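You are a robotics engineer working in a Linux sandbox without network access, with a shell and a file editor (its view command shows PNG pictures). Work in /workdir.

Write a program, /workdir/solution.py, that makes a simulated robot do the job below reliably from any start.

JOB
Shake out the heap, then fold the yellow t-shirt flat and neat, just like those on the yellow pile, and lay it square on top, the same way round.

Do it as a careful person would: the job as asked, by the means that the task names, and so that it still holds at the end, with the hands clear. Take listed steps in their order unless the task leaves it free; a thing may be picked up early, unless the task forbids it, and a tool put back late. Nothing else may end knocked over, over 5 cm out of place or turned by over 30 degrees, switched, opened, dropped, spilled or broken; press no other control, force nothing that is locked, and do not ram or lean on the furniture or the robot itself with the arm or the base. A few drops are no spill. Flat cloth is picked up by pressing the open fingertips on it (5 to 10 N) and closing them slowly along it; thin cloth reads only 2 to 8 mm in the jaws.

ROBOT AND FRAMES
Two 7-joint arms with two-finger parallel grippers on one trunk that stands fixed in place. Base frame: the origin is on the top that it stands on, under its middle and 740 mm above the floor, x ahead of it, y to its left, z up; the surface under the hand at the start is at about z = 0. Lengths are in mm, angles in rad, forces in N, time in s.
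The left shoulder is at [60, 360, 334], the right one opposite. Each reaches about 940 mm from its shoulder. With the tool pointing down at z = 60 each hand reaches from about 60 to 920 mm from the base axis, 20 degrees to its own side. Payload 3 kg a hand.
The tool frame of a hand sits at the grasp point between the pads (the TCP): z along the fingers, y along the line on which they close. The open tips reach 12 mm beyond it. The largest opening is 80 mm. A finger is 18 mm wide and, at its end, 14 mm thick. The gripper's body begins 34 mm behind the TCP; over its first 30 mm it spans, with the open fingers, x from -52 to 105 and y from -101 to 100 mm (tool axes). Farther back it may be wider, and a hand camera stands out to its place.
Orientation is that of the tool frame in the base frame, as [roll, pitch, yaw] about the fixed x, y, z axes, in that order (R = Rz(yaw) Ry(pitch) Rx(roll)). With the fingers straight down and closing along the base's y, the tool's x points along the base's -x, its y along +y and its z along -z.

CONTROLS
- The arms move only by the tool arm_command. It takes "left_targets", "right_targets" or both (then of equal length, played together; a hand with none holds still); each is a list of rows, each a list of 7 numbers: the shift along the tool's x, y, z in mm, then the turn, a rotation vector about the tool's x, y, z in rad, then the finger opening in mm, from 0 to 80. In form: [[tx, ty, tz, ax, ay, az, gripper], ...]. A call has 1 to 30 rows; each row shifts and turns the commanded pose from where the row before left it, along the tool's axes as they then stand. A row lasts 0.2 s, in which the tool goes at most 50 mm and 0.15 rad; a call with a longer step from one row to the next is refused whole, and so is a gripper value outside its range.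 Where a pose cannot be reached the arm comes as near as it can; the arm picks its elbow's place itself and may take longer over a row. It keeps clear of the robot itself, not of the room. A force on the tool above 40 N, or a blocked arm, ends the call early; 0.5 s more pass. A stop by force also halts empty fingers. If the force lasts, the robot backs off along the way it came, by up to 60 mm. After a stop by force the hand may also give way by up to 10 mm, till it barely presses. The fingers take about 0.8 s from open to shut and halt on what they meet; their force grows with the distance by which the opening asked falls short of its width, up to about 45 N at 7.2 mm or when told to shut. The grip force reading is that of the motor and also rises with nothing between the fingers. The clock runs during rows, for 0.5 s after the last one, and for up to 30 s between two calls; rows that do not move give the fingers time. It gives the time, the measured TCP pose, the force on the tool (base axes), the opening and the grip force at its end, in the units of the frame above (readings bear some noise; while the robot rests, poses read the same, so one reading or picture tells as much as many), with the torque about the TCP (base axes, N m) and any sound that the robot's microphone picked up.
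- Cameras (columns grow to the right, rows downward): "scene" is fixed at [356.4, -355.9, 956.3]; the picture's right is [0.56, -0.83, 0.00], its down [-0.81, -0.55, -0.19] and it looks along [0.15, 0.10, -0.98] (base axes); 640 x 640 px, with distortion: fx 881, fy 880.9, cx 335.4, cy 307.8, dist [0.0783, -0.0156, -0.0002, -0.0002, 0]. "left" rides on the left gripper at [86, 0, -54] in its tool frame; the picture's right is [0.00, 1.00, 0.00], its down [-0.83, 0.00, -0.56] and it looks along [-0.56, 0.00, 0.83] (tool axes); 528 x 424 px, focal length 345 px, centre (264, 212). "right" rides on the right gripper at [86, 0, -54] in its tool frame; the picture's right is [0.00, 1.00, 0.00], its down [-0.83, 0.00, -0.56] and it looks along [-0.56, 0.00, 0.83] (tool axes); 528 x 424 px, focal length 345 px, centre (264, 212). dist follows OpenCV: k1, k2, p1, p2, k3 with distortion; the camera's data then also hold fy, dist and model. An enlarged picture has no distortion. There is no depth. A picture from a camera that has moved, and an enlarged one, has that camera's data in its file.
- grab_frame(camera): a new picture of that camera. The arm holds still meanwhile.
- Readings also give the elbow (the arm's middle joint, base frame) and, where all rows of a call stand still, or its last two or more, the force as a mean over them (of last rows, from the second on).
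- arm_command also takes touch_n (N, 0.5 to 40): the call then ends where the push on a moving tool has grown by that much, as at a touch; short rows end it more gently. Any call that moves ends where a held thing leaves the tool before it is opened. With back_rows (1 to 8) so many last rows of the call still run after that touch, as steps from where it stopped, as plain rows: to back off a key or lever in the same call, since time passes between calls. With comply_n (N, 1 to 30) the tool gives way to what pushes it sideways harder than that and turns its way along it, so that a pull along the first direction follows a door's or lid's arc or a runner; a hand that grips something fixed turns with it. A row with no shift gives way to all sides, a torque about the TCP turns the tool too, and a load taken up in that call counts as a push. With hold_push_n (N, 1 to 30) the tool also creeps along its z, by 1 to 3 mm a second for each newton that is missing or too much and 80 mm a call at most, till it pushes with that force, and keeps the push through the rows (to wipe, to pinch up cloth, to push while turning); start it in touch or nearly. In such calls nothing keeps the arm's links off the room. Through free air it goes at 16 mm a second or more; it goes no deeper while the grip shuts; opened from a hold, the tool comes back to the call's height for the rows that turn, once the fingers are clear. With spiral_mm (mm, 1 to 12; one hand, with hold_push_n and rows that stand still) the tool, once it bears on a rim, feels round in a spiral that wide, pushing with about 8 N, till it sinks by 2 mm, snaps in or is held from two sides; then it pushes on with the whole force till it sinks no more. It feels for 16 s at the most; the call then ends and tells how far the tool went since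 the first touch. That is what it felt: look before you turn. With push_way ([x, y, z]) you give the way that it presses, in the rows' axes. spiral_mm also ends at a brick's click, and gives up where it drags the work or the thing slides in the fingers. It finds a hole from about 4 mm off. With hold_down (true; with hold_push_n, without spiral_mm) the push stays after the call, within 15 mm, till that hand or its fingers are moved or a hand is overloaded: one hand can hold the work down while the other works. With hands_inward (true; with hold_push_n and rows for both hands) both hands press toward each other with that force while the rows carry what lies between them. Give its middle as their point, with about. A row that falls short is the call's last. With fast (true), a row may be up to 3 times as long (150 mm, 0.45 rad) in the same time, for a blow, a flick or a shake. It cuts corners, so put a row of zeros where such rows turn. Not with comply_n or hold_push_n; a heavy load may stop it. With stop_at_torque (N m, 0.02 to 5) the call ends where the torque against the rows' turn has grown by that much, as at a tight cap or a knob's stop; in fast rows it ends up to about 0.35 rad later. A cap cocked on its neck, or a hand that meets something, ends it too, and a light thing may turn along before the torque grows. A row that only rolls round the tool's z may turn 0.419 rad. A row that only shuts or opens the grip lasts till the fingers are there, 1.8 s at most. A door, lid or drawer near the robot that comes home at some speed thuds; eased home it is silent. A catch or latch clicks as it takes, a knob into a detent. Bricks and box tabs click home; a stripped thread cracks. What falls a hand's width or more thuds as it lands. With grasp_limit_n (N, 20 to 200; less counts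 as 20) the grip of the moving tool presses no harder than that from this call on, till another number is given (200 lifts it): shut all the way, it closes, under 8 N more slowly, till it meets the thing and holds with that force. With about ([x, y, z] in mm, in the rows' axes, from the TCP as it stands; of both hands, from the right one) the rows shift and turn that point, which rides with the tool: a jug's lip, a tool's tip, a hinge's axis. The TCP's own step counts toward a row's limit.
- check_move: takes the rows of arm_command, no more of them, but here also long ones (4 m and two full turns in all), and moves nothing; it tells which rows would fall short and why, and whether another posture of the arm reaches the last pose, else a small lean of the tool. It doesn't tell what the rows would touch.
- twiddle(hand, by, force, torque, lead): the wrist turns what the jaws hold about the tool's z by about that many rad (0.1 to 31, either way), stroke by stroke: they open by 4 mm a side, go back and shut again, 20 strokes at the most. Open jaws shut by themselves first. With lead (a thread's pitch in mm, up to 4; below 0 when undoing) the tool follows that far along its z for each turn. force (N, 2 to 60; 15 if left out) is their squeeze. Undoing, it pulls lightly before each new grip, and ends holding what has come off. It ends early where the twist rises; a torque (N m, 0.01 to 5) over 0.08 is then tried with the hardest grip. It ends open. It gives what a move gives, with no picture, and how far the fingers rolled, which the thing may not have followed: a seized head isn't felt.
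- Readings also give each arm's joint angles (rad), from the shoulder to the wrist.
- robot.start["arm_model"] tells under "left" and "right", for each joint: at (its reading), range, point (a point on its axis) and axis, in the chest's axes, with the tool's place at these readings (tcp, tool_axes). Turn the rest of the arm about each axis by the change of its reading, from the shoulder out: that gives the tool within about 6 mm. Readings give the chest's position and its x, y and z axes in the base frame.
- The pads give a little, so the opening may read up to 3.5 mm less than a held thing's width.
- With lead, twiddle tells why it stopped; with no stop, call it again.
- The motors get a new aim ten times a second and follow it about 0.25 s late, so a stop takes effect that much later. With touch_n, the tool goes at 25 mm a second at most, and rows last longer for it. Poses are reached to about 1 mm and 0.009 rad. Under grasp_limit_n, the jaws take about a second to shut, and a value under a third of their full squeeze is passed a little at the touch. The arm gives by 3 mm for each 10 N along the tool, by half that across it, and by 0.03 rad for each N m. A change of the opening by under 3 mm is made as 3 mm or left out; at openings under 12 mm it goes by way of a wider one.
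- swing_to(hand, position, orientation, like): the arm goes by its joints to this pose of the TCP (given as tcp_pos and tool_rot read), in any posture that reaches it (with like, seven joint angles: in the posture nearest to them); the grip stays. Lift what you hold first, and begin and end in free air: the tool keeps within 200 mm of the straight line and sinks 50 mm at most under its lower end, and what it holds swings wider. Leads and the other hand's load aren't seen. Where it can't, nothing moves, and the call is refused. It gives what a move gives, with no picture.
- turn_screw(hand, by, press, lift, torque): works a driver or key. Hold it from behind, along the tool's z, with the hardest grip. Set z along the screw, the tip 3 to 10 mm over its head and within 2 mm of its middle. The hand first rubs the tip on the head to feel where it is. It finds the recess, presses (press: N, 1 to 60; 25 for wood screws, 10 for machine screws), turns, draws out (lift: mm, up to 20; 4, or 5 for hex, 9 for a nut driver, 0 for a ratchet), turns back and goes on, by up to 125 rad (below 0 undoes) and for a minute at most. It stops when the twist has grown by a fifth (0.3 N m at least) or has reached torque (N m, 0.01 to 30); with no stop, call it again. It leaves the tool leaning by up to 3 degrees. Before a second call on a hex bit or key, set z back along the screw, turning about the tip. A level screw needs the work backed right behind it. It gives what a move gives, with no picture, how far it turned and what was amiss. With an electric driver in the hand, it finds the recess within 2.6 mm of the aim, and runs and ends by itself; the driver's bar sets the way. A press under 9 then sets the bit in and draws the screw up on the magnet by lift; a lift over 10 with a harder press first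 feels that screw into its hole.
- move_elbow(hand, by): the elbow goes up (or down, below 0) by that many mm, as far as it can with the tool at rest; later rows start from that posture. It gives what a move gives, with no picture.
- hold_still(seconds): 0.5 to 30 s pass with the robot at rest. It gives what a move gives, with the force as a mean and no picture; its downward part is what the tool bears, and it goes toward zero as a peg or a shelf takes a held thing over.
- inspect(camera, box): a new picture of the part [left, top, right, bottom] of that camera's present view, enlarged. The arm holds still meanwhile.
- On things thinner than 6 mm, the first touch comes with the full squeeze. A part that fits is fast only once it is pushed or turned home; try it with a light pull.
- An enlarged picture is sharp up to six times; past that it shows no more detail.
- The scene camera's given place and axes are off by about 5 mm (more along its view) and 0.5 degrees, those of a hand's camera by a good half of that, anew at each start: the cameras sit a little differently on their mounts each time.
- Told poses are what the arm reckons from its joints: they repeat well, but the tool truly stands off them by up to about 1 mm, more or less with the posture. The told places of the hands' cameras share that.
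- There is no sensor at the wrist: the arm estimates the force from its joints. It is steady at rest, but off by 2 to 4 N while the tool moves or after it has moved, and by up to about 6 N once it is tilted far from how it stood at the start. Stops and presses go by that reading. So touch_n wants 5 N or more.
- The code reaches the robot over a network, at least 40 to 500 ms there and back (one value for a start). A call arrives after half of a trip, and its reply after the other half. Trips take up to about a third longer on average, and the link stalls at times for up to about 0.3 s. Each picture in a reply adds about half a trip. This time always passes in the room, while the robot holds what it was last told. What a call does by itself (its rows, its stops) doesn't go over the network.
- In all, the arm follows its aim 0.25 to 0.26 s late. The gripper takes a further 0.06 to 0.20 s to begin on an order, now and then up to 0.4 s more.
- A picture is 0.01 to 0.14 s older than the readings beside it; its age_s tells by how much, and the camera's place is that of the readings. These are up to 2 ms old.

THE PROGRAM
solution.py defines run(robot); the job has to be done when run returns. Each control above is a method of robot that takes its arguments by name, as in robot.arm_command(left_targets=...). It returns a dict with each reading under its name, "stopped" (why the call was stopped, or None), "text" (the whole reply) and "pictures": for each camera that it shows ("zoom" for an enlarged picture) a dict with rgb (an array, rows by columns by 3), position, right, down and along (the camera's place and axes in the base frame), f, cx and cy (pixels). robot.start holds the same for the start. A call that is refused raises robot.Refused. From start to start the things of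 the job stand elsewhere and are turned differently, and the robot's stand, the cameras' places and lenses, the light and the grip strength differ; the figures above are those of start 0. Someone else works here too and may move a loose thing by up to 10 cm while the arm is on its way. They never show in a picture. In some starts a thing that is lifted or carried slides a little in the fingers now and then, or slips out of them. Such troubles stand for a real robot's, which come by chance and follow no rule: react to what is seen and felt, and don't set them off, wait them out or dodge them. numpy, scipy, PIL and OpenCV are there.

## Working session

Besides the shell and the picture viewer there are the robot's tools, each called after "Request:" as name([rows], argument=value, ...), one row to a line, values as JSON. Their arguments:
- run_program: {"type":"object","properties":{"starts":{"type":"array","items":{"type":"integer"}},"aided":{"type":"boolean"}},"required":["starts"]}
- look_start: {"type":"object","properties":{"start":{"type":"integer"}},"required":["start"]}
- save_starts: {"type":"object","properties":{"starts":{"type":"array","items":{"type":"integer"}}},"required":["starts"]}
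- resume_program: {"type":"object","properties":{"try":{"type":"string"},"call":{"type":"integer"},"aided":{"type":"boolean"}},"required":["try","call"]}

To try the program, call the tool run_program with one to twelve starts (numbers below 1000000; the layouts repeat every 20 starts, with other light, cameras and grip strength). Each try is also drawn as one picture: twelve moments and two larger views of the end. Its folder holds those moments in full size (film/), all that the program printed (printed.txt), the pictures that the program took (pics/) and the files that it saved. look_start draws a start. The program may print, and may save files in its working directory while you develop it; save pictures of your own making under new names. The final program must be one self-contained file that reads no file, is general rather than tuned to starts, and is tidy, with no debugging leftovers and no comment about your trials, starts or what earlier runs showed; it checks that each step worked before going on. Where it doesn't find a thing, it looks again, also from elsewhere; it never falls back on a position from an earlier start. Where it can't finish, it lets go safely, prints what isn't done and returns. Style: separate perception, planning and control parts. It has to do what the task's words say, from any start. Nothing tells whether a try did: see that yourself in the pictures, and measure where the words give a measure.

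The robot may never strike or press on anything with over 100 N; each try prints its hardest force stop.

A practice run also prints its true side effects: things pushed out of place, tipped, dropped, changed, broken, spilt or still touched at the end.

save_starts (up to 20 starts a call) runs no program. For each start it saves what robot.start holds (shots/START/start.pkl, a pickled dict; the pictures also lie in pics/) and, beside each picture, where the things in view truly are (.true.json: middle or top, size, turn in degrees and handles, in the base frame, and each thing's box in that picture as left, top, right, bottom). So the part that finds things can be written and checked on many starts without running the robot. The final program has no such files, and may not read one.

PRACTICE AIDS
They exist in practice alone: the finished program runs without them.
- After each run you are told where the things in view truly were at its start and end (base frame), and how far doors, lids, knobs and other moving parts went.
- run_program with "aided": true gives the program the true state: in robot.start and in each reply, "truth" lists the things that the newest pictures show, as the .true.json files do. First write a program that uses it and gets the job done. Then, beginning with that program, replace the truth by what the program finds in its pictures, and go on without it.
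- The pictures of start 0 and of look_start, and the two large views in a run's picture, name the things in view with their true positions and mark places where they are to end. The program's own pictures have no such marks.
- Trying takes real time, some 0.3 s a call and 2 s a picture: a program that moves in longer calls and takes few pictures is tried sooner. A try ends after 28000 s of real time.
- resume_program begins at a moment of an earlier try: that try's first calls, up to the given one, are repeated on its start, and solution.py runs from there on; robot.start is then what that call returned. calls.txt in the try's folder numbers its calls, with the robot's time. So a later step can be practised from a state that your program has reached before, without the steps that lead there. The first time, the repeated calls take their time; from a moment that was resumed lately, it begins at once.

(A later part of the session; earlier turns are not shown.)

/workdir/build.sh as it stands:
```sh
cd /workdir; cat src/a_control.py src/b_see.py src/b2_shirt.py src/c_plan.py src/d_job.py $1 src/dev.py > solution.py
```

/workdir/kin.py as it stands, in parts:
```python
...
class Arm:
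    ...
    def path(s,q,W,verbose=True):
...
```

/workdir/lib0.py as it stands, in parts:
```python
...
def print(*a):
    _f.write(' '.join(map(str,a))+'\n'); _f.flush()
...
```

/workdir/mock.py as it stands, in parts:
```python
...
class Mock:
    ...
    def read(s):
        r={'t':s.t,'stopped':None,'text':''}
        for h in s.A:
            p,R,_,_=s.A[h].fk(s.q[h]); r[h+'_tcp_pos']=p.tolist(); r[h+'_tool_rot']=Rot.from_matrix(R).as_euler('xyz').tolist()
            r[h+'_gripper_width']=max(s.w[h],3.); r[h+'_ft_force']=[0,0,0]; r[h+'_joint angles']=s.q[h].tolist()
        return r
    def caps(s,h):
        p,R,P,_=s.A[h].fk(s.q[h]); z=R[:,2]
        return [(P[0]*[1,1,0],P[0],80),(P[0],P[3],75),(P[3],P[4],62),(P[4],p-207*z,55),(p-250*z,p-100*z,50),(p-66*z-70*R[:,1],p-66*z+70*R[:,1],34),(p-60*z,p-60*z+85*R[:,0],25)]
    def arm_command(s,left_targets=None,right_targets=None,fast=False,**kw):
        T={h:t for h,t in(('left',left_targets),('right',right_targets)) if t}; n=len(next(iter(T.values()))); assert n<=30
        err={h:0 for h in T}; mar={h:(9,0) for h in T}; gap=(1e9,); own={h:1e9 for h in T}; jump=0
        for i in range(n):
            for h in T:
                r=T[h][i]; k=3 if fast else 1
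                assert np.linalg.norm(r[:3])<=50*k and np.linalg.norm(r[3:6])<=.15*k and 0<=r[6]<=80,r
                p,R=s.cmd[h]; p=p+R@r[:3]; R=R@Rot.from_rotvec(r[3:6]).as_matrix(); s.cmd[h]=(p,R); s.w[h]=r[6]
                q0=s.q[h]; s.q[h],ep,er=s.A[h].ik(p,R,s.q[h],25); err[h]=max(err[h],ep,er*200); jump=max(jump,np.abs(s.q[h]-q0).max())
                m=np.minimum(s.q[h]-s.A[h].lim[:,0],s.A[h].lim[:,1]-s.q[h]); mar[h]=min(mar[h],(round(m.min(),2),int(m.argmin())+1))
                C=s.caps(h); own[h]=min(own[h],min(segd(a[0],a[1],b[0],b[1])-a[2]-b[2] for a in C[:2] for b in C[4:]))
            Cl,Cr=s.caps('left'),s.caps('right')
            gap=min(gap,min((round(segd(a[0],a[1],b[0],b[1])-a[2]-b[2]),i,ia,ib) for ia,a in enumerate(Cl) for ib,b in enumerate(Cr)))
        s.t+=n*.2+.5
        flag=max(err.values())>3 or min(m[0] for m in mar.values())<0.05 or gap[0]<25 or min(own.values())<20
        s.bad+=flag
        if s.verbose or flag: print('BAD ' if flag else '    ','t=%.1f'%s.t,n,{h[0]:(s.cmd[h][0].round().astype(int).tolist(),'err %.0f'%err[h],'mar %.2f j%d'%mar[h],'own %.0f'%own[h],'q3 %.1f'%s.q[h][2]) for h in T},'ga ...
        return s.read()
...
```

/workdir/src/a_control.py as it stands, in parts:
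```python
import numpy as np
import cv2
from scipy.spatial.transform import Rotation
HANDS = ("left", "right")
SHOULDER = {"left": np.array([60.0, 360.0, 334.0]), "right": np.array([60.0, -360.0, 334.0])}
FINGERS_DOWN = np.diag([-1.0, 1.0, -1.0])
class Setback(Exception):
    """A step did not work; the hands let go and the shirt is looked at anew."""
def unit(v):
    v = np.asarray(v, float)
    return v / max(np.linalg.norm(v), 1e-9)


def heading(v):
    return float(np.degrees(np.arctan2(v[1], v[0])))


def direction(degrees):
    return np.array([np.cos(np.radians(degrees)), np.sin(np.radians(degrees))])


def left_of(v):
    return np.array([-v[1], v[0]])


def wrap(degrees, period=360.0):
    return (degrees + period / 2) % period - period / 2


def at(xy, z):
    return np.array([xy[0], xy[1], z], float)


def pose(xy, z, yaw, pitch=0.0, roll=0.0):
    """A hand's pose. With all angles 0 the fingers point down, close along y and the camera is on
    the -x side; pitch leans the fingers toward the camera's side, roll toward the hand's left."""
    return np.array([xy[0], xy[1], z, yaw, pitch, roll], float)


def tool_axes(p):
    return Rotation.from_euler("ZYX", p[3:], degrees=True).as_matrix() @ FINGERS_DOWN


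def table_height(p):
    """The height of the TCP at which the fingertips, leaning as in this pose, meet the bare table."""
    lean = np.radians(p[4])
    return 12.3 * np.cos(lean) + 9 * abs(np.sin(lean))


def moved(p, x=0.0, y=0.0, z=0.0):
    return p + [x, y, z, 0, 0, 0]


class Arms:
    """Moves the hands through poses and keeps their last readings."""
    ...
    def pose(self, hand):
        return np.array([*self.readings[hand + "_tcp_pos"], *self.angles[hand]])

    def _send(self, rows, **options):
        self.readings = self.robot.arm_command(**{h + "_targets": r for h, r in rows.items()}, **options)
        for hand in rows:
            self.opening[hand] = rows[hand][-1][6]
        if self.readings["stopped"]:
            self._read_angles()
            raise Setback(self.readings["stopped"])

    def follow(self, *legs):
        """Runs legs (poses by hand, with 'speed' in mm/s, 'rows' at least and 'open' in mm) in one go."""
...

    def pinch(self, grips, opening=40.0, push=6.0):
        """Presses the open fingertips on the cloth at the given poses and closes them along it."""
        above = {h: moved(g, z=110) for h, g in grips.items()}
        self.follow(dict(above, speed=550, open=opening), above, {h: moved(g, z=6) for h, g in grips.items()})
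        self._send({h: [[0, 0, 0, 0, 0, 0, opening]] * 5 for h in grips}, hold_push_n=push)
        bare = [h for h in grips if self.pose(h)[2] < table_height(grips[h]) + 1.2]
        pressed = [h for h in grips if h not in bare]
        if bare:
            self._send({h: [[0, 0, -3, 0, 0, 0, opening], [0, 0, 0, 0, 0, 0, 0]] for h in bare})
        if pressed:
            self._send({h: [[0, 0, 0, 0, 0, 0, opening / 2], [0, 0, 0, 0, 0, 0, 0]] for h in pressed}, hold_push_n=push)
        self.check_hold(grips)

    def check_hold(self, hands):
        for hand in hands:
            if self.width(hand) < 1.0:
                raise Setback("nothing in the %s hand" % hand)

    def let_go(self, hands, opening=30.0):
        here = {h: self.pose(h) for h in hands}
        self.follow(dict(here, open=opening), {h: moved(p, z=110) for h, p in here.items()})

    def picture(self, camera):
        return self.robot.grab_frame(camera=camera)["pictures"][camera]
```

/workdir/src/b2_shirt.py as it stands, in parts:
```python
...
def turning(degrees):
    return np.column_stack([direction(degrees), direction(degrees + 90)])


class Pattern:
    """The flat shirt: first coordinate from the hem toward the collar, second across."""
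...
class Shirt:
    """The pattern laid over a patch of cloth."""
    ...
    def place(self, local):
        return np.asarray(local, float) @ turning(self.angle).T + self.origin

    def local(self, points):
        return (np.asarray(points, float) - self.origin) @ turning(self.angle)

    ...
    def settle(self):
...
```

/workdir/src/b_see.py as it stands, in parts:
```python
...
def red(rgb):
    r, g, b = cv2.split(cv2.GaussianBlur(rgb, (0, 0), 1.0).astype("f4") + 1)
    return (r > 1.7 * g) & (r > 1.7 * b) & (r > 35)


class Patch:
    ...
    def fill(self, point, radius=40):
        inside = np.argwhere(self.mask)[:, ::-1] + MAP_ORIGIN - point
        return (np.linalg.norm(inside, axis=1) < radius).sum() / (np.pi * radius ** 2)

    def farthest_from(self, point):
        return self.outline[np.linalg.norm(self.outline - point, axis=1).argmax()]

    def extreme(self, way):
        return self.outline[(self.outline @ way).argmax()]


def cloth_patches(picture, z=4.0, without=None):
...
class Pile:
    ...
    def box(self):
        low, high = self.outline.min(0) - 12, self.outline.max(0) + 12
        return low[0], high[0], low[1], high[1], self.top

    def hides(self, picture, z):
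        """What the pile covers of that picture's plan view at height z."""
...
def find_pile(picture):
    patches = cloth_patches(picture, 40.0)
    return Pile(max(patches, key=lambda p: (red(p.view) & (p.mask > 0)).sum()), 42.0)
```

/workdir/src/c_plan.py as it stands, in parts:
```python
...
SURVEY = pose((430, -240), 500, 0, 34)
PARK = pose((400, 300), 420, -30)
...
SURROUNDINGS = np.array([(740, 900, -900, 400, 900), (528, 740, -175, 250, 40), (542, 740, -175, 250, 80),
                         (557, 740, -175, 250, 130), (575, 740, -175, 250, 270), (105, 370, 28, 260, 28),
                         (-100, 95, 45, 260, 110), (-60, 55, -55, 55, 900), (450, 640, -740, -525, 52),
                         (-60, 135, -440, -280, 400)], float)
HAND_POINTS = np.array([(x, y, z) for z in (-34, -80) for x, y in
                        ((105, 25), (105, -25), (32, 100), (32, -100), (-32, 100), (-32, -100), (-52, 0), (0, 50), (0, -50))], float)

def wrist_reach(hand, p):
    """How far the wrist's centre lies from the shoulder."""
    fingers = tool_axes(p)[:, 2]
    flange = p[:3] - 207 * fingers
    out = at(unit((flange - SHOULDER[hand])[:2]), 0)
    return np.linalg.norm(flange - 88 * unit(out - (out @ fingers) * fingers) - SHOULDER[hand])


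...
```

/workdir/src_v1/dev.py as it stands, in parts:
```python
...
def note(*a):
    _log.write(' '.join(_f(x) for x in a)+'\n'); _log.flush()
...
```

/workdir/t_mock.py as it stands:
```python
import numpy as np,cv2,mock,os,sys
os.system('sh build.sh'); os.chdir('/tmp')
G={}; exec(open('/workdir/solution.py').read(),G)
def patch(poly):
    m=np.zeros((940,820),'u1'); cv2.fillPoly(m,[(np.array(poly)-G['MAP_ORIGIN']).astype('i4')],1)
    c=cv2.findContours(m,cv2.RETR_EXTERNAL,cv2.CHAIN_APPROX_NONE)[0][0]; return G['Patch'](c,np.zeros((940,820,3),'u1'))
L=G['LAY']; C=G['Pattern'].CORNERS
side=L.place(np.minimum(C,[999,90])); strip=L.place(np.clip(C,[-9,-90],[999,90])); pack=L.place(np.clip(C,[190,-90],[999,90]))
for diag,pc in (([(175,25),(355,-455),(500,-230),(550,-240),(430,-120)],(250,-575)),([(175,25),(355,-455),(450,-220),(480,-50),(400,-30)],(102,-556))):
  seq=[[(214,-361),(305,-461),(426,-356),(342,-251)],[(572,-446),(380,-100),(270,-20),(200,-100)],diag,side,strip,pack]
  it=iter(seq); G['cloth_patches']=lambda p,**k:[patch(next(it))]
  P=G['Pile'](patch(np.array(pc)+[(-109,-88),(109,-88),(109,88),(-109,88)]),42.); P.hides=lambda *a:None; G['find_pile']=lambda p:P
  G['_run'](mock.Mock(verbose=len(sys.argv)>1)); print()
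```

```bash
cd /workdir && python - <<'E'
s=open('src/c_plan.py').read()
s=s[:s.index('def wrist_reach')]+'''HAND_BALLS = np.array([(0, 0, -207, 48), (0, 0, -160, 46), (0, 0, -115, 44), (0, -68, -66, 33), (0, 0, -66, 40),
                       (0, 68, -66, 33), (82, 0, -56, 26)], float)
TRAVEL_HEIGHT = 300.0


def wrist_centre(hand, p):
    fingers = tool_axes(p)[:, 2]
    flange = p[:3] - 207 * fingers
    out = at(unit((flange - SHOULDER[hand])[:2]), 0)
    return flange - 88 * unit(out - (out @ fingers) * fingers)


def in_reach(hand, p):
    return 245 < np.linalg.norm(wrist_centre(hand, p) - SHOULDER[hand]) < 695


def arm_balls(hand, p):
    """Balls (x, y, z, radius) that stand for the arm with its elbow up."""
    shoulder, wrist = SHOULDER[hand], wrist_centre(hand, p)
    span, way = np.linalg.norm(wrist - shoulder), unit(wrist - shoulder)
    part = np.clip((326 ** 2 - 393 ** 2 + span ** 2) / (2 * span), -326, 326)
    elbow = shoulder + part * way + np.sqrt(326 ** 2 - part ** 2) * unit([0, 0, 1] - way[2] * way)
    side = 70 * at(left_of(unit(way[:2])), 0)
    links = np.vstack([np.linspace(shoulder - side, shoulder + side, 3), np.linspace(shoulder, elbow, 5)[1:],
                       np.linspace(elbow, wrist, 7)[1:]])
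    radii = [62] * 7 + [60, 58, 56, 54, 52, 52]
    return np.vstack([np.column_stack([links, radii]),
                      np.column_stack([p[:3] + HAND_BALLS[:, :3] @ tool_axes(p).T, HAND_BALLS[:, 3]])])


def arm_gap(left, right):
    a, b = arm_balls("left", left), arm_balls("right", right)
    return (np.linalg.norm(a[:, None, :3] - b[:, :3], axis=2) - a[:, None, 3] - b[:, 3]).min()


class Planner:
    """Chooses hand poses that the arms reach and that keep clear of the room and of each other."""

    def __init__(self):
        self.pile = None

    def clearance(self, p):
        x, y, z = (p[:3] + HAND_POINTS @ tool_axes(p).T).T
        boxes = np.vstack([SURROUNDINGS] + ([self.pile.box()] if self.pile else [])).T[:, :, None]
        return min(z.min(), np.max([boxes[0] - x, x - boxes[1], boxes[2] - y, y - boxes[3], z - boxes[4]], axis=0).min())

    def usable(self, hand, p):
        return in_reach(hand, p) and self.clearance(p) > 3

    def choose(self, options):
        """Of (cost, pose) options by hand, the cheapest usable ones with room between the arms; and their cost."""
        good = {h: list(islice((o for o in sorted(listed, key=lambda o: o[0]) if self.usable(h, o[1])), 30 if len(options) > 1 else 1))
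                for h, listed in options.items()}
        for choice in sorted(product(*good.values()), key=lambda c: sum(cost for cost, _ in c)):
            poses = {h: p for h, (_, p) in zip(good, choice)}
            if len(poses) == 1 or arm_gap(poses["left"], poses["right"]) > 18:
                return poses, sum(cost for cost, _ in choice)
        raise Setback("no way to reach %s" % {h: listed[0][1][:3].round().tolist() for h, listed in options.items()})

    def leg(self, left=None, right=None, **options):
        """A leg to these poses, the hands leant no more than is needed."""
        leans = [(a, b) for a in range(-56, 57, 7) for b in range(-56, 57, 7) if np.hypot(a, b) < 60]
        wanted = {h: p for h, p in zip(HANDS, (left, right)) if p is not None}
        poses, _ = self.choose({h: [(a * a + b * b, p + [0, 0, 0, 0, a, b]) for a, b in leans] for h, p in wanted.items()})
        return dict(poses, **options)

    def pinches(self, wishes):
        """Grips for wishes (point, heading to close along, liked yaw or None) by hand; and their cost."""
        options = {h: [] for h in wishes}
        for hand, (point, closing, liked) in wishes.items():
            bearing = heading(point - SHOULDER[hand][:2])
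            for swerve, half_turn, pitch in product(range(-75, 91, 15), (0, 180), range(-30, 41, 10)):
                yaw = bearing + wrap(closing - 90 + swerve + half_turn - bearing)
                if abs(yaw - bearing) < 153:
                    p = pose(point + direction(yaw) * 8 * np.sin(np.radians(pitch)), 0, yaw, pitch)
                    cost = abs(swerve) + 0.6 * abs(pitch) + 0.3 * abs(yaw - (bearing if liked is None else liked))
                    options[hand].append((cost, moved(p, z=table_height(p) + 2)))
        return self.choose(options)

    def column(self, poses, heights, **options):
        """Legs straight above or below these poses."""
        return [self.leg(**{h: moved(p, z=z - p[2]) for h, p in poses.items()}, **options) for z in heights]

    def route(self, now, goals, **options):
        """Legs that take empty hands up, round their shoulders and to these poses, which lie high."""
        legs = []
        low = {h: now[h] for h in goals if now[h][2] < TRAVEL_HEIGHT - 20}
        if low:
            legs += self.column(low, [z for z in (200, TRAVEL_HEIGHT) if z > max(p[2] for p in low.values())], speed=550)
        now = dict(now, **{h: legs[-1][h] for h in low})
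        polar = {h: np.array([[heading(p[:2] - SHOULDER[h][:2]), np.linalg.norm(p[:2] - SHOULDER[h][:2])]
                              for p in (now[h], goals[h])]) for h in goals}
        count = 1 + int(max(abs(b[0] - a[0]) for a, b in polar.values()) / 30)
        for share in np.arange(1, count) / count:
            between = {h: now[h] + share * (goals[h] - now[h]) for h in goals}
            for h, (a, b) in polar.items():
                bearing, radius = a + share * (b - a)
                between[h][:2] = SHOULDER[h][:2] + radius * direction(bearing)
            legs.append(self.leg(**between, speed=600, **options))
        return legs + [dict(goals, speed=600, **options)]

    def swing(self, start, goal, **options):
        """Legs that take two hands from one pair of poses to another, turning about their middle."""
        lines = [(pair["left"] - pair["right"])[:2] for pair in (start, goal)]
        axes = [90 + wrap(heading(line) - 90) for line in lines]
        count = 1 + int(abs(axes[1] - axes[0]) / 25)
        legs = []
        for share in np.arange(1, count + 1) / count:
            left, right = (start[h] + share * (goal[h] - start[h]) for h in HANDS)
            half = direction(np.interp(share, (0, 1), axes)) * np.interp(share, (0, 1), np.linalg.norm(lines, axis=1)) / 2
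            middle = (left[:2] + right[:2]) / 2
            left[:2], right[:2] = middle + half, middle - half
            legs.append(self.leg(left, right, **options))
        return legs
'''
s=s.replace("float)\n\n\nHAND_BALLS","float)\nHAND_BALLS")
open('src/c_plan.py','w').write(s)
s=open('src/a_control.py').read()
s=s.replace("import numpy as np\n","from itertools import islice, product\n\nimport numpy as np\n",1)
s=s.replace('''    return Rotation.from_euler("ZYX", p[3:], degrees=True).as_matrix() @ FINGERS_DOWN''','''    (cy, cp, cr), (sy, sp, sr) = np.cos(np.radians(p[3:])), np.sin(np.radians(p[3:]))
    return np.array([[cy * cp, cy * sp * sr - sy * cr, cy * sp * cr + sy * sr],
                     [sy * cp, sy * sp * sr + cy * cr, sy * sp * cr - cy * sr],
                     [-sp, cp * sr, cp * cr]]) @ FINGERS_DOWN''')
s=s.replace('''        above = {h: moved(g, z=110) for h, g in grips.items()}
        self.follow(dict(above, speed=550, open=opening), above, {h: moved(g, z=6) for h, g in grips.items()})
''','').replace('''    def pinch(self, grips, opening=40.0, push=6.0):
        """Presses the open fingertips on the cloth at the given poses and closes them along it."""
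''','''    def pinch(self, grips, push=6.0):
        """Presses the open fingertips, which stand just over these poses, on the cloth and closes them along it."""
        opening = self.opening[next(iter(grips))]
''')
i=s.index('    def let_go'); j=s.index('    def picture')
s=s[:i]+s[j:]
s=s.replace('''    def _send(''','''    def poses(self, hands=HANDS):
        return {h: self.pose(h) for h in hands}

    def _send(''',1)
open('src/a_control.py','w').write(s)
E
cat > src/d_job.py <<'E'


LAY = Shirt(None, (430, -368), 125)
FOLD = 90.0


def shaking(leg, stroke, times):
    low = {h: moved(leg[h], z=-stroke) for h in HANDS if h in leg}
    high = {h: leg[h] for h in low}
    return [dict(low, speed=745), low, dict(high, speed=745), high] * times


class Job:
    def __init__(self, robot):
        self.arms = Arms(robot)
        self.plan = Planner()

    def view_from(self, place):
        arms = self.arms
        arms.follow(*self.plan.route(arms.poses(), dict(left=PARK, right=place), open=80), dict(right=place))
        return arms.picture("right")

    def survey(self, name=''):
        picture = self.view_from(SURVEY)
        patches = cloth_patches(picture, without=self.plan.pile.hides(picture, 4.0))
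        if not patches:
            raise Setback("no shirt in view")
        cloth = max(patches, key=lambda p: p.area)
        note('look', name, 'area', cloth.area)
        return cloth

    def look_at_pile(self):
        self.plan.pile = pile = find_pile(self.view_from(pose((250, -550), 380, 0, 34)))
        note('pile', pile.centre, pile.heading, pile.size)

    def take(self, wishes, opening=40.0, push=6.0, raised=0.0):
        arms, plan = self.arms, self.plan
        grips, _ = plan.pinches(wishes)
        note('grips', grips)
        top, *down = plan.column(grips, (TRAVEL_HEIGHT, 200, 100), speed=500)
        arms.follow(*plan.route(arms.poses(), {h: top[h] for h in grips}, open=opening), *down,
                    {h: moved(g, z=35 + raised) for h, g in grips.items()}, {h: moved(g, z=6 + raised) for h, g in grips.items()})
        arms.pinch(grips, push)
        return grips

    def let_go(self, hands, opening=30.0):
        here = self.arms.poses(hands)
        self.arms.follow(dict(here, open=opening), {h: moved(p, z=40) for h, p in here.items()},
                         self.plan.leg(**{h: moved(p, z=100) for h, p in here.items()}))

    @staticmethod
    def tip_wish(cloth, tip, inset=20):
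        inward = cloth.inward(tip)
        return tip + inset * inward, heading(inward) + 90, None

    @staticmethod
    def pair_wishes(left, right):
        """Grips that close across the line between two points, the cameras outward."""
        axis = 90 + wrap(heading(left - right) - 90)
        return dict(left=(left, axis + 90, axis - 180), right=(right, axis + 90, axis))

    def hang_and_lay(self, wish):
        arms, plan = self.arms, self.plan
        grips = self.take({"right": wish})
        top = dict(right=pose((340, -130), 640, 35, -10), speed=500)
        end = np.array([560.0, -430.0])
        way = direction(127)
        arms.follow(*plan.column(grips, (120, 240), speed=400), top, *shaking(top, 145, 2))
        start = pose(end + 500 * way, 530, 35, 0)
        arms.follow(dict(right=start, speed=300), dict(right=start, rows=2),
                    dict(right=pose(end + 40 * way, 40, 0, 0), speed=300), dict(right=pose(end, 25, 0, 0)))
        arms.check_hold(["right"])
        self.let_go(["right"], 40)

    def spread(self, wishes):
        """Lifts by two points, shakes, and lays the cloth down trailing away from the robot."""
        arms, plan = self.arms, self.plan
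        grips = self.take(wishes)
        line = (grips["left"] - grips["right"])[:2]
        axis, span = 90 + wrap(heading(line) - 90), np.linalg.norm(line)
        end, out, half = np.array([268.0, -212.0]), direction(20), direction(110) * span / 2
        end -= direction(110) * max(0, span - 470) / 2
        yaw = dict(left=np.clip(grips["left"][3] + 110 - axis, -130, 10), right=np.clip(grips["right"][3] + 110 - axis, -30, 110))

        def pair(ahead, z, **options):
            return plan.leg(pose(end + ahead * out + half, z, yaw["left"]), pose(end + ahead * out - half, z, yaw["right"]), **options)

        top = pair(150, 420)
        lifted = plan.column(grips, (100, 200), speed=350)
        arms.follow(*lifted, *plan.swing(lifted[-1], top, speed=350), *shaking(top, 120, 2))
        arms.follow(pair(280, 300), pair(280, 300, rows=2), pair(100, 127), pair(0, 30))
        arms.check_hold(HANDS)
        self.let_go(HANDS, 40)

    def side_lay(self, tip, corner):
        """Lifts the shirt by a sleeve's tip and the hem corner of that side, and lays it with that side folded in."""
        arms, plan = self.arms, self.plan
        grips = self.take(self.pair_wishes(tip, corner))
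        axis = 90 + wrap(heading(tip - corner) - 90)
        twist = dict(left=np.clip(wrap(grips["left"][3] - axis + 180), -70, 45), right=np.clip(wrap(grips["right"][3] - axis), -90, 15))
        span = np.clip(np.linalg.norm(tip - corner), 285, 305)
        rise, sleeve, hem = 95.0, 142.0, 47.0
        length = np.sqrt(span ** 2 - rise ** 2)
        note('side', twist, span)

        def pair(across, z, right_across=None, lift=rise, **options):
            return plan.leg(pose(LAY.place((13 + length, -across)), z + lift, LAY.angle - 180 + twist["left"]),
                            pose(LAY.place((13, -(across if right_across is None else right_across))), z, LAY.angle + twist["right"]), **options)

        top = pair(110, 560)
        lifted = plan.column(grips, (100, 200), speed=350)
        arms.follow(*lifted, *plan.swing(lifted[-1], top, speed=350), *shaking(top, 120, 2))
        legs = [pair(275, 430, 215), pair(275, 430, 215, rows=3), pair(265, 395, 210),
                pair(205, 360, 185), pair(130, 283), pair(20, 174), pair(-FOLD, 12 + hem + 5)]
        for a in np.radians([22, 45, 68, 84]):
            legs.append(pair(-FOLD + (sleeve - 6) * np.sin(a), 22 + (hem - 5) * np.cos(a), -FOLD + (hem - 6) * np.sin(a), rise * np.cos(a)))
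        legs.append(pair(-FOLD + sleeve - 6, 22, -FOLD + hem - 6, 3))
        arms.follow(*legs[:5])
        arms.picture("left"); arms.picture("right")
        arms.follow(*legs[5:])
        arms.check_hold(HANDS)
        self.let_go(HANDS)

    def fold_over(self, wishes, hinge, across, opening=40.0, land=24):
        """Turns what the hands pinch over a line, given by a point and the way from it to the grips."""
        arms = self.arms
        grips = self.take(wishes, opening)
        radius = {h: (grips[h][:2] - hinge) @ across for h in HANDS}
        legs = []
        for a in np.radians([25, 50, 75, 100, 125, 150, 168, 180]):
            poses = []
            for h in HANDS:
                r = radius[h] - 9 * a / np.pi
                p = grips[h].copy()
                p[:2] += across * (r * np.cos(a) - radius[h])
                p[2] += 0.85 * r * np.sin(a) + (land - 14) * a / np.pi
                p[4] *= max(0, 1 - a / 1.5)
                poses.append(p)
            legs.append(self.plan.leg(*poses))
        note('arc', [[l[h][4:] for h in HANDS] for l in legs])
        arms.follow(*legs)
        arms.check_hold(HANDS)
        self.let_go(HANDS)

    def far_side(self, shirt):
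        cloth = shirt.patch
        corner = cloth.extreme(turning(shirt.angle) @ unit((-1, -1)))
        tip = cloth.extreme(turning(shirt.angle) @ unit((0.35, -1)))
        axes = turning(shirt.angle)
        return tip + axes @ (-12, 14), corner + axes @ (14, 13)

    def carry(self, packet, angle):
        arms, plan, pile = self.arms, self.plan, self.plan.pile
        u = direction(angle)
        along = (packet.outline - packet.centre) @ u
        across = (packet.outline - packet.centre) @ left_of(u)
        middle = (across.max() + across.min()) / 2
        edge = along[abs(across - middle) < 12].max()
        back = along[abs(across - middle) < 50].min()
        note('packet', along.max() - back, across.max() - across.min(), 'edge to back', edge - back)
        opening, inset = ((60, 27), (50, 30), (70, 30))[VAR % 3]
        point = packet.centre + u * (edge - inset) + left_of(u) * middle
        grip = self.take({"right": (point, angle, angle + 90)}, opening, 8, 6)["right"]
        length = edge - inset - back
        legs = [plan.leg(right=moved(grip, *(u * length * (np.cos(a) - 1)), length * np.sin(a))) for a in np.radians([20, 45, 70, 90])]
        top = moved(legs[-1]["right"], z=110)
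        w = direction(pile.heading)
        rear = pile.centre - w * 109
        yaw = pile.heading - 90
        arms.follow(*legs, dict(right=top), dict(right=pose((400, -330), top[2], yaw + 60)), dict(right=pose((400, -480), top[2], yaw, 0, -30)))
        arms.picture("right"); arms.picture("scene")

        def over(ahead, z, roll, **options):
            return plan.leg(right=pose(rear + w * ahead, pile.top + z, yaw, 0, roll), **options)

        legs = [over(150, length + 75, -45), over(-5, length + 40, -45), over(-5, length + 40, -45, rows=4), over(0, length + 5, -45),
                *[over(length * np.cos(a) * 0.97, 22 + (length - 22) * np.sin(a) * 0.9, -45, speed=150) for a in np.radians([70, 50, 30, 12])],
                over(length + 5, 22, -45, speed=100)]
        note('lay', [l['right'][4:] for l in legs])
        arms.follow(*legs)
        arms.picture("right")
        arms.check_hold(["right"])
        here = arms.pose("right")
        arms.follow(dict(right=here, open=20), dict(right=moved(here, *(w * 50), 45), speed=150), dict(right=moved(here, *(w * 70), 150)))

    def run(self):
        arms = self.arms
        global VAR
        VAR = int(abs(arms.pose('left')[0]) * 10) % 3
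        note('variant', VAR)
        arms.follow(dict({h: moved(arms.pose(h), z=max(0, 370 - arms.pose(h)[2])) for h in HANDS}, speed=500))
        self.look_at_pile()
        for attempt in range(2):
            try:
                return self.attempt()
            except Setback as e:
                note('SETBACK', str(e)[:120])
                self.let_go(HANDS, 40)

    def attempt(self):
        cloth = self.survey('heap')
        hull = cv2.convexHull(cloth.outline.astype("f4"))[:, 0]
        def merit(p):
            try:
                return cloth.fill(p) * 200 + self.plan.pinches({"right": self.tip_wish(cloth, p)})[1] * 0.5
            except Setback:
                return np.inf
        tip = min(cv2.approxPolyDP(hull[:, None], 6, True)[:, 0], key=merit)
        for k in range(3):
            self.hang_and_lay(self.tip_wish(cloth, tip))
            cloth = self.survey('cone')
            apex = cloth.extreme(direction(-55))
            tip = cloth.farthest_from(apex)
            length = np.linalg.norm(tip - apex)
            note('length', length, apex, tip)
            if length > 450:
                break
        self.spread({"left": self.tip_wish(cloth, tip), "right": self.tip_wish(cloth, apex)})
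        cloth = self.survey('diag')
        ends = [cloth.extreme(direction(a)) for a in (110, -70)]
        third = cloth.extreme(direction(20))
        corner = min(ends, key=lambda p: np.linalg.norm(p - third))
        note('third', third, ends, np.linalg.norm(corner - third))
        if not 270 < np.linalg.norm(corner - third) < 370:
            raise Setback('no side')
        pair = third + 19 * cloth.inward(third), corner + 22 * cloth.inward(corner)
        for k in range(4):
            self.side_lay(*pair)
            cloth = self.survey('side')
            shirt = Shirt(cloth, LAY.origin, LAY.angle).settle().settle()
            face_up = (red(cloth.view) & (cloth.mask > 0)).sum() > 500
            far = Pattern.POINTS[:, 1] < 0
            note('fit', shirt.origin, shirt.angle, shirt.fit.sum() * 6, shirt.fit[far].mean(), 'face up', face_up)
            if shirt.fit[far].mean() < 0.35:
                raise Setback('not flat')
            pair = self.far_side(shirt)
            if not face_up and (k or shirt.fit[far].mean() > 0.7):
                break
        rim = shirt.local(cloth.outline)
        near = [rim[abs(rim[:, 0] - a) < 15, 1].max() for a in (40, 120, 200, 280, 350)]
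        note('near edge', near)
        line = np.clip(np.mean(near) - 182 + 3, -100, -75)
        self.fold_over(self.pair_wishes(*pair), shirt.place((0, line)), direction(shirt.angle - 90))
        cloth = self.survey('strip')
        rim = shirt.local(cloth.outline)
        note('strip', [(rim[abs(rim[:, 0] - a) < 15, 1].min(), rim[abs(rim[:, 0] - a) < 15, 1].max()) for a in (40, 120, 200, 280, 350)], rim[:, 0].min(), rim[:, 0].max())
        axes = turning(shirt.angle)
        far_corner = cloth.extreme(axes @ (-1, -1)) + axes @ (14, 18)
        near_corner = cloth.extreme(axes @ (-1, 1)) + axes @ (14, -18)
        top, bottom = rim[:, 0].max(), rim[abs(rim[:, 1]) < 50, 0].min()
        self.fold_over(self.pair_wishes(far_corner, near_corner), shirt.place((top - 213, 0)), -direction(shirt.angle), land=28)
        packet = self.survey('packet')
        self.look_at_pile()
        self.carry(packet, shirt.angle)
        self.view_from(pose((250, -550), 380, 0, 34))
        self.arms.follow(dict(right=pose((430, -550), 200, 0, 25), speed=400, open=80), dict(left=PARK))
        self.arms.picture("right")


def run(robot):
    Job(robot).run()
E
sed -i 's/(P\[3\],P\[4\],62),(P\[4\],p-207\*z,55),(p-250\*z,p-100\*z,50)/(P[3],P[4],55),(P[4],p-207*z,48),(p-230*z,p-100*z,45)/; s/gap\[0\]<25/gap[0]<12/' mock.py; time python t_mock.py; cat /tmp/log.txt | cut -c1-350
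```

```text
BAD  t=78.7 17 {'l': ([284, -31, 31], 'err 0', 'mar 0.48 j4', 'own 275', 'q3 -0.2'), 'r': ([164, -112, 30], 'err 0', 'mar 0.10 j4', 'own 74', 'q3 0.7')} gap (-9, 12, 2, 4) jump 0.50

BAD  t=80.3 17 {'l': ([284, -31, 31], 'err 0', 'mar 0.48 j4', 'own 275', 'q3 -0.2'), 'r': ([164, -112, 30], 'err 0', 'mar 0.09 j4', 'own 74', 'q3 0.5')} gap (-9, 12, 2, 4) jump 0.50
BAD  t=81.6 4 {'l': ([284, -31, 131], 'err 0', 'mar 0.47 j4', 'own 281', 'q3 -0.3'), 'r': ([164, -112, 130], 'err 0', 'mar 0.08 j4', 'own 113', 'q3 0.7')} gap (11, 0, 2, 4) jump 0.50

variant 2
pile [250 -575] 0.00 [176 218]
look heap area 22395
grips {right:[406 -354 14.30 -5.26 0.00 0.00]}
look cone area 38799
length 522 [572 -446] [270 -20]
grips {left:[272 -40 14.30 -84 0.00 0.00] right:[560 -430 14.30 -52 0.00 0.00]}
look diag area 66996
third [550 -240] [[175 25] [355 -455]] 290
grips {left:[529 -234 17.21 -146 40 0.00] right:[357 -433 14.30 49 0.00 0.00]}
side {left:-15.00 right:0.00} 285
look side area 100864
fit [429 -368] 125 965 0.99 face up False
near edge [90 90 90 90 79]
grips {left:[450 8.14 14.30 -29 0.00 0.00] right:[533 -278 14.30 106 0.00 0.00]}
arc [[[0.00 0.00] [0.00 0.00]] [[0.00 0.00] [0.00 0.00]] [[0.00 0.00] [0.00 0.00]] [[0.00 0.00] [0.00 0.00]] [[0.00 0.00] [0.00 0.00]] [[0.00 0.00] [0.00 0.00]] [[0.00 0.00] [0.00 0.00]] [[0.00 0.00] [0.00 0.00]]]
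look strip area 68575
strip [[-90 90] [-90 90] [-91 90] [-90 90] [-78 79]] -0.56 405
grips {left:[481 -313 16.64 -115 -20 0.00] right:[364 -397 15.68 35 10.00 0.00]}
arc [[[-14.18 0.00] [7.09 7.00]] [[-8.36 0.00] [18.18 7.00]] [[-9.55 0.00] [22 14.00]] [[-14.00 7.00] [28 14.00]] [[-14.00 0.00] [21 -14.00]] [[-7.00 0.00] [14.00 -21]] [[-7.00 0.00] [14.00 -14.00]] [[0.00 0.00] [7.00 -14.00]]]
look packet area 34256
pile [250 -575] 0.00 [176 218]
packet 216 181 edge to back 204
grips {right:[221 -71 14.30 200 0.00 0.00]}
lay [[0.00 -45] [0.00 -45] [0.00 -45] [0.00 -45] [0.00 -45] [0.00 -45] [0.00 -45] [0.00 -45] [0.00 -52]]
variant 2
pile [102 -556] 0.00 [176 218]
look heap area 22395
grips {right:[406 -354 14.30 -5.26 0.00 0.00]}
look cone area 38799
length 522 [572 -446] [270 -20]
grips {left:[272 -40 14.30 -84 0.00 0.00] right:[560 -430 14.30 -52 0.00 0.00]}
look diag area 71686
third [480 -50] [[175 25] [355 -455]] 314
grips {left:[461 -60 16.64 -195 20 0.00] right:[191 10.37 14.30 -30 0.00 0.00]}
side {left:0.00 right:-15.00} 285
look side area 100864
fit [429 -368] 125 965 0.99 face up False
near edge [90 90 90 90 79]
grips {left:[450 8.14 14.30 -29 0.00 0.00] right:[533 -278 14.30 106 0.00 0.00]}
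arc [[[0.00 0.00] [0.00 0.00]] [[0.00 0.00] [0.00 0.00]] [[0.00 0.00] [0.00 0.00]] [[0.00 0.00] [0.00 0.00]] [[0.00 0.00] [0.00 0.00]] [[0.00 0.00] [0.00 0.00]] [[0.00 0.00] [0.00 0.00]] [[0.00 0.00] [0.00 0.00]]]
look strip area 68575
strip [[-90 90] [-90 90] [-91 90] [-90 90] [-78 79]] -0.56 405
grips {left:[481 -313 16.64 -115 -20 0.00] right:[364 -397 15.68 35 10.00 0.00]}
arc [[[-14.18 0.00] [7.09 7.00]] [[-8.36 0.00] [18.18 7.00]] [[-9.55 0.00] [22 14.00]] [[-14.00 7.00] [28 14.00]] [[-14.00 0.00] [21 -14.00]] [[-7.00 0.00] [14.00 -21]] [[-7.00 0.00] [14.00 -14.00]] [[0.00 0.00] [7.00 -14.00]]]
look packet area 34256
pile [102 -556] 0.00 [176 218]
packet 216 181 edge to back 204
grips {right:[221 -71 14.30 200 0.00 0.00]}
lay [[0.00 -45] [35 -31] [35 -31] [35 -24] [35 -45] [14.00 -59] [0.00 -52] [0.00 -45] [0.00 -45]]
real	0m20.686s
user	0m19.557s
sys	0m0.827s
```

```bash
cd /workdir && cat > /tmp/t1.py <<'E'
import sys; sys.path.insert(0,'/workdir')
import numpy as np,kin,t_see,mock
from scipy.spatial.transform import Rotation as R
G=t_see.lib(); A=kin.Rr
def ax(yaw,roll,pitch): return R.from_euler('ZXY',[yaw,roll,pitch],degrees=True).as_matrix()@np.diag([-1.,1,-1])
for pc,hd in (((102,-556),0),((102,-556),-10),((102,-600),10),((180,-556),0),((250,-556),10)):
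  for pitch,r0 in ((0,-45),(0,-80),(15,-45),(25,-20),(25,-45),(25,-70)):
    w=G['direction'](hd); rear=np.array(pc)-109*w; L=177
    W=[([400,-480,300],ax(hd-90,-30,pitch))]+[([*(rear+w*a),42+z],ax(hd-90,r,pitch)) for a,z,r in ((150,L+75,r0),(-5,L+40,r0),(0,L+5,r0),(60,150,r0),(110,130,(r0-45)/2),(150,90,-45),(L+5,22,-45))]
    q=A.q0; q=A.path(q,W[:1],False); worst=0;q3=0;mar=(9,0);ez=999
    for p,Rr in W[1:]:
        p0,R0,_,_=A.fk(q); rv=R.from_matrix(R0.T@Rr).as_rotvec()
        for i in range(1,6):
            q,ep,er=A.ik(p0+(p-p0)*i/5,R0@R.from_rotvec(rv*i/5).as_matrix(),q,25); worst=max(worst,ep,er*200); q3=max(q3,abs(q[2]))
            m=np.minimum(q-A.lim[:,0],A.lim[:,1]-q); mar=min(mar,(round(m.min(),2),int(m.argmin())+1))
    print(pc,hd,'pitch',pitch,'roll',r0,'err %.0f q3 %.1f'%(worst,q3),mar[0],mar[1])
E
python /tmp/t1.py
```

```text
(102, -556) 0 pitch 0 roll -45 err 41 q3 1.1 0.0 4
(102, -556) 0 pitch 0 roll -80 err 14 q3 0.4 0.0 4
(102, -556) 0 pitch 15 roll -45 err 0 q3 0.3 0.01 4
(102, -556) 0 pitch 25 roll -20 err 0 q3 0.4 0.06 4
(102, -556) 0 pitch 25 roll -45 err 0 q3 0.3 0.1 4
(102, -556) 0 pitch 25 roll -70 err 0 q3 0.2 0.17 4
(102, -556) -10 pitch 0 roll -45 err 28 q3 1.0 0.0 4
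(102, -556) -10 pitch 0 roll -80 err 0 q3 0.3 0.02 4
(102, -556) -10 pitch 15 roll -45 err 0 q3 0.3 0.02 4
(102, -556) -10 pitch 25 roll -20 err 0 q3 0.4 0.05 4
(102, -556) -10 pitch 25 roll -45 err 0 q3 0.3 0.11 4
(102, -556) -10 pitch 25 roll -70 err 0 q3 0.2 0.19 4
(102, -600) 10 pitch 0 roll -45 err 18 q3 0.6 0.0 4
(102, -600) 10 pitch 0 roll -80 err 0 q3 0.4 0.02 4
(102, -600) 10 pitch 15 roll -45 err 0 q3 0.3 0.11 4
(102, -600) 10 pitch 25 roll -20 err 0 q3 0.4 0.17 4
(102, -600) 10 pitch 25 roll -45 err 0 q3 0.2 0.21 4
(102, -600) 10 pitch 25 roll -70 err 0 q3 0.2 0.26 4
(180, -556) 0 pitch 0 roll -45 err 3 q3 0.5 0.0 4
(180, -556) 0 pitch 0 roll -80 err 0 q3 0.4 0.14 4
(180, -556) 0 pitch 15 roll -45 err 0 q3 0.2 0.1 4
(180, -556) 0 pitch 25 roll -20 err 0 q3 0.2 0.1 4
(180, -556) 0 pitch 25 roll -45 err 0 q3 0.2 0.18 4
(180, -556) 0 pitch 25 roll -70 err 0 q3 0.2 0.3 4
(250, -556) 10 pitch 0 roll -45 err 0 q3 0.4 0.09 4
(250, -556) 10 pitch 0 roll -80 err 0 q3 0.4 0.28 4
(250, -556) 10 pitch 15 roll -45 err 0 q3 0.3 0.22 4
(250, -556) 10 pitch 25 roll -20 err 0 q3 0.2 0.21 4
(250, -556) 10 pitch 25 roll -45 err 0 q3 0.2 0.31 4
(250, -556) 10 pitch 25 roll -70 err 0 q3 0.2 0.43 4
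```

```bash
cd /workdir && python - <<'E'
s=open('src/c_plan.py').read()
s=s.replace('''    out = at(unit((flange - SHOULDER[hand])[:2]), 0)
    return flange - 88 * unit(out - (out @ fingers) * fingers)''','''    out = (flange - SHOULDER[hand])[:2]
    slope = np.radians(np.interp(np.linalg.norm(out), (250, 750), (72, 22)))
    forearm = at(unit(out) * np.cos(slope), -np.sin(slope))
    offset = forearm - (forearm @ fingers) * fingers + 0.05 * np.cross(fingers, at(left_of(unit(out)), 0)) * -1
    return flange - 88 * unit(offset)''')
open('src/c_plan.py','w').write(s)
E
cat > /tmp/t2.py <<'E'
import sys; sys.path.insert(0,'/workdir')
import numpy as np,kin,t_see
from scipy.spatial.transform import Rotation as R
G=t_see.lib(); rng=np.random.default_rng(0); out=[]
for k in range(160):
    h='right' if k%2 else 'left'; A=kin.Rr if k%2 else kin.L
    b=rng.uniform(-70,60) if k%2 else rng.uniform(-80,-40); r=rng.uniform(200,420) if k%2 else rng.uniform(650,860)
    xy=G['SHOULDER'][h][:2]+r*G['direction'](b); p=G['pose'](xy,rng.uniform(20,300),b+rng.uniform(-90,90),rng.uniform(-35,35),rng.uniform(-60,60))
    w=G['wrist_centre'](h,p); d=np.linalg.norm(w-G['SHOULDER'][h])
    if not 200<d<740: continue
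    q=A.path(A.q0,[(np.r_[G['SHOULDER'][h][:2]+500*G['direction'](b),350],G['tool_axes'](G['pose'](xy,0,p[3]))),(p[:3],G['tool_axes'](p))],False)
    q,ep,er=A.ik(p[:3],G['tool_axes'](p),q); W=A.fk(q)[2][4]; m=np.minimum(q-A.lim[:,0],A.lim[:,1]-q)
    out.append((d,np.linalg.norm(W-G['SHOULDER'][h]),np.linalg.norm(W-w),max(ep,er*200),q[2],m.min(),m.argmin()+1))
out=np.array(sorted(out)); np.set_printoptions(suppress=True,linewidth=150,precision=2)
ok=(out[:,0]>245)&(out[:,0]<695); print(ok.sum(),np.percentile(out[ok,2],[50,90,100])); print(out[ok&((out[:,3]>2)|(out[:,5]<.05)|(out[:,2]>45))]); print(out[~ok][:,[0,1,3,4]].round(1).T)
E
python /tmp/t2.py
```

```text
101 [ 11.92  62.91 229.54]
[[253.79 212.3  229.54 263.83  -0.01   0.     2.  ]
 [253.99 212.67 107.79  73.74  -2.32   0.     4.  ]
 [261.66 212.42  49.54  24.79  -0.06   0.     4.  ]
 [270.3  219.58  98.51   0.07   0.81   0.02   4.  ]
 [272.73 214.08  60.3    0.09   0.43   0.01   4.  ]
 [289.3  217.12  76.44   0.09   0.86   0.01   4.  ]
 [292.59 212.41  84.81   4.69   0.16   0.     4.  ]
 [307.78 267.76  72.23   0.03   0.52   0.17   4.  ]
 [308.53 264.04  52.46   0.03  -0.08   0.16   4.  ]
 [313.41 284.56  50.65   0.02   0.65   0.22   4.  ]
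 [316.97 216.48 104.52   0.09  -0.35   0.01   4.  ]
 [328.57 285.2   45.43   0.02  -0.13   0.22   4.  ]
 [340.34 384.66  62.91   0.06   0.29   0.43   5.  ]
 [341.7  286.7   82.33   0.02   0.48   0.23   4.  ]
 [377.32 276.07 176.77  62.85   0.13   0.     6.  ]
 [567.1  594.59  55.39   0.03  -0.15   0.53   5.  ]
 [578.43 571.36  46.81   0.03  -0.38   0.5    6.  ]
 [604.22 517.4  153.88   0.05   0.6    0.15   6.  ]]
[[205.3 207.  215.8 224.2 226.7 234.3 236.4 240.9 240.9 241.3 243.1 697.4 705.7 715.8 720.2 722.2 722.6 734.6 738.  739.5]
 [212.4 214.5 212.3 212.6 229.2 234.3 250.  235.6 212.4 239.1 212.5 695.3 705.8 715.6 717.6 719.3 719.4 719.3 719.3 719.2]
 [ 13.4   0.1  52.1  43.8   0.1   0.1   0.1   0.1  85.7   0.  179.8   0.    0.    0.    0.1   2.    0.8  16.   20.2  21.7]
 [ -0.    0.9  -0.4   1.8   0.4  -0.    1.3  -0.   -0.2   0.1  -0.7   0.    0.1   0.    0.2   0.1  -0.1   0.6  -0.2   0.2]]
```

```bash
cd /workdir && python - <<'E'
s=open('src/c_plan.py').read()
i=s.index('    out = (flange - SHOULDER'); j=s.index('def in_reach')
s=s[:i]+'''    out = at(unit((flange - SHOULDER[hand])[:2]), 0)
    return flange - 88 * unit(out - (out @ fingers) * fingers)


'''+s[j:]
open('src/c_plan.py','w').write(s)
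s=open('src/d_job.py').read()
i=s.index('        def over(ahead'); j=s.index("        note('lay'")
s=s[:i]+'''        def over(ahead, z, roll, lean=0.0, **options):
            angles = Rotation.from_euler("ZXY", [yaw, roll, lean], degrees=True).as_euler("ZYX", degrees=True)
            return dict(right=pose(rear + w * ahead, pile.top + z, *angles), **options)

        lean = np.interp(rear[0], (0, 110), (10, 0))
        legs = [over(170, length + 60, -70, lean), over(22, length + 25, -75, lean), over(22, length + 25, -75, lean, rows=4),
                over(25, length - 15, -75, lean), over(70, 0.78 * length, -72, lean, speed=150), over(0.65 * length, 0.6 * length, -58, lean, speed=150),
                over(0.9 * length, 0.33 * length, -45, speed=150), over(length + 5, 22, -43, speed=100)]
'''+s[j:]
s=s.replace("note('lay', [l['right'][4:] for l in legs])","note('lay', [l['right'][3:] for l in legs], [plan.clearance(l['right']) for l in legs])")
open('src/d_job.py','w').write(s)
E
python t_mock.py; grep lay /tmp/log.txt | cut -c1-350
```

```text
BAD  t=78.7 17 {'l': ([284, -31, 31], 'err 0', 'mar 0.48 j4', 'own 275', 'q3 -0.2'), 'r': ([164, -112, 30], 'err 0', 'mar 0.10 j4', 'own 74', 'q3 0.7')} gap (-9, 12, 2, 4) jump 0.50

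BAD  t=80.3 17 {'l': ([284, -31, 31], 'err 0', 'mar 0.48 j4', 'own 275', 'q3 -0.2'), 'r': ([164, -112, 30], 'err 0', 'mar 0.09 j4', 'own 74', 'q3 0.5')} gap (-9, 12, 2, 4) jump 0.50
BAD  t=81.6 4 {'l': ([284, -31, 131], 'err 0', 'mar 0.47 j4', 'own 281', 'q3 -0.3'), 'r': ([164, -112, 130], 'err 0', 'mar 0.08 j4', 'own 113', 'q3 0.7')} gap (11, 0, 2, 4) jump 0.50

lay [[-90 0.00 -70] [-90 0.00 -75] [-90 0.00 -75] [-90 0.00 -75] [-90 0.00 -72] [-90 0.00 -58] [-90 0.00 -45] [-90 0.00 -43]] [142 54 54 57 51 38 21 2.31]
lay [[-99 3.40 -70] [-100 2.58 -75] [-100 2.58 -75] [-100 2.58 -75] [-100 3.08 -72] [-99 5.28 -58] [-90 0.00 -45] [-90 0.00 -43]] [68 18.50 18.50 18.50 18.50 18.50 21 12.77]
```

```bash
cd /workdir && sed -i 's/lean = np.interp(rear\[0\], (0, 110), (10, 0))/lean = 0/; s/length + 25, -75/length + 25, -80/g; s/length - 15, -75/length - 15, -80/; s/0.78 \* length, -72/0.78 * length, -76/' src/d_job.py && python t_mock.py v | tail -9 | cut -c1-220
```

```text
     t=90.4 5 {'r': ([221, -71, 26], 'err 0', 'mar 0.19 j4', 'own 176', 'q3 -0.1')} gap (276, 0, 0, 5) jump 0.01
     t=91.3 2 {'r': ([221, -71, 26], 'err 0', 'mar 0.19 j4', 'own 176', 'q3 -0.1')} gap (276, 0, 0, 5) jump 0.01
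     t=97.8 30 {'r': ([375, -293, 298], 'err 0', 'mar 0.11 j4', 'own 127', 'q3 0.1')} gap (281, 0, 0, 5) jump 0.27
     t=102.3 20 {'r': ([400, -480, 298], 'err 0', 'mar 0.22 j4', 'own 139', 'q3 0.2')} gap (426, 2, 5, 5) jump 0.12
BAD  t=108.0 26 {'r': ([172, -556, 64], 'err 0', 'mar 0.03 j4', 'own 7', 'q3 -0.0')} gap (554, 0, 5, 1) jump 0.19
     t=109.9 7 {'r': ([242, -556, 214], 'err 0', 'mar 0.18 j4', 'own 85', 'q3 0.1')} gap (560, 0, 0, 0) jump 0.11
     t=112.4 10 {'l': ([400, 300, 420], 'err 0', 'mar 0.57 j4', 'own 199', 'q3 -0.3'), 'r': ([250, -550, 380], 'err 0', 'mar 0.37 j4', 'own 112', 'q3 -0.2')} gap (555, 2, 0, 1) jump 0.25
     t=113.9 5 {'l': ([400, 300, 420], 'err 0', 'mar 0.56 j4', 'own 199', 'q3 -0.2'), 'r': ([430, -550, 200], 'err 0', 'mar 0.55 j4', 'own 184', 'q3 -0.2')} gap (560, 0, 0, 0) jump 0.17
```

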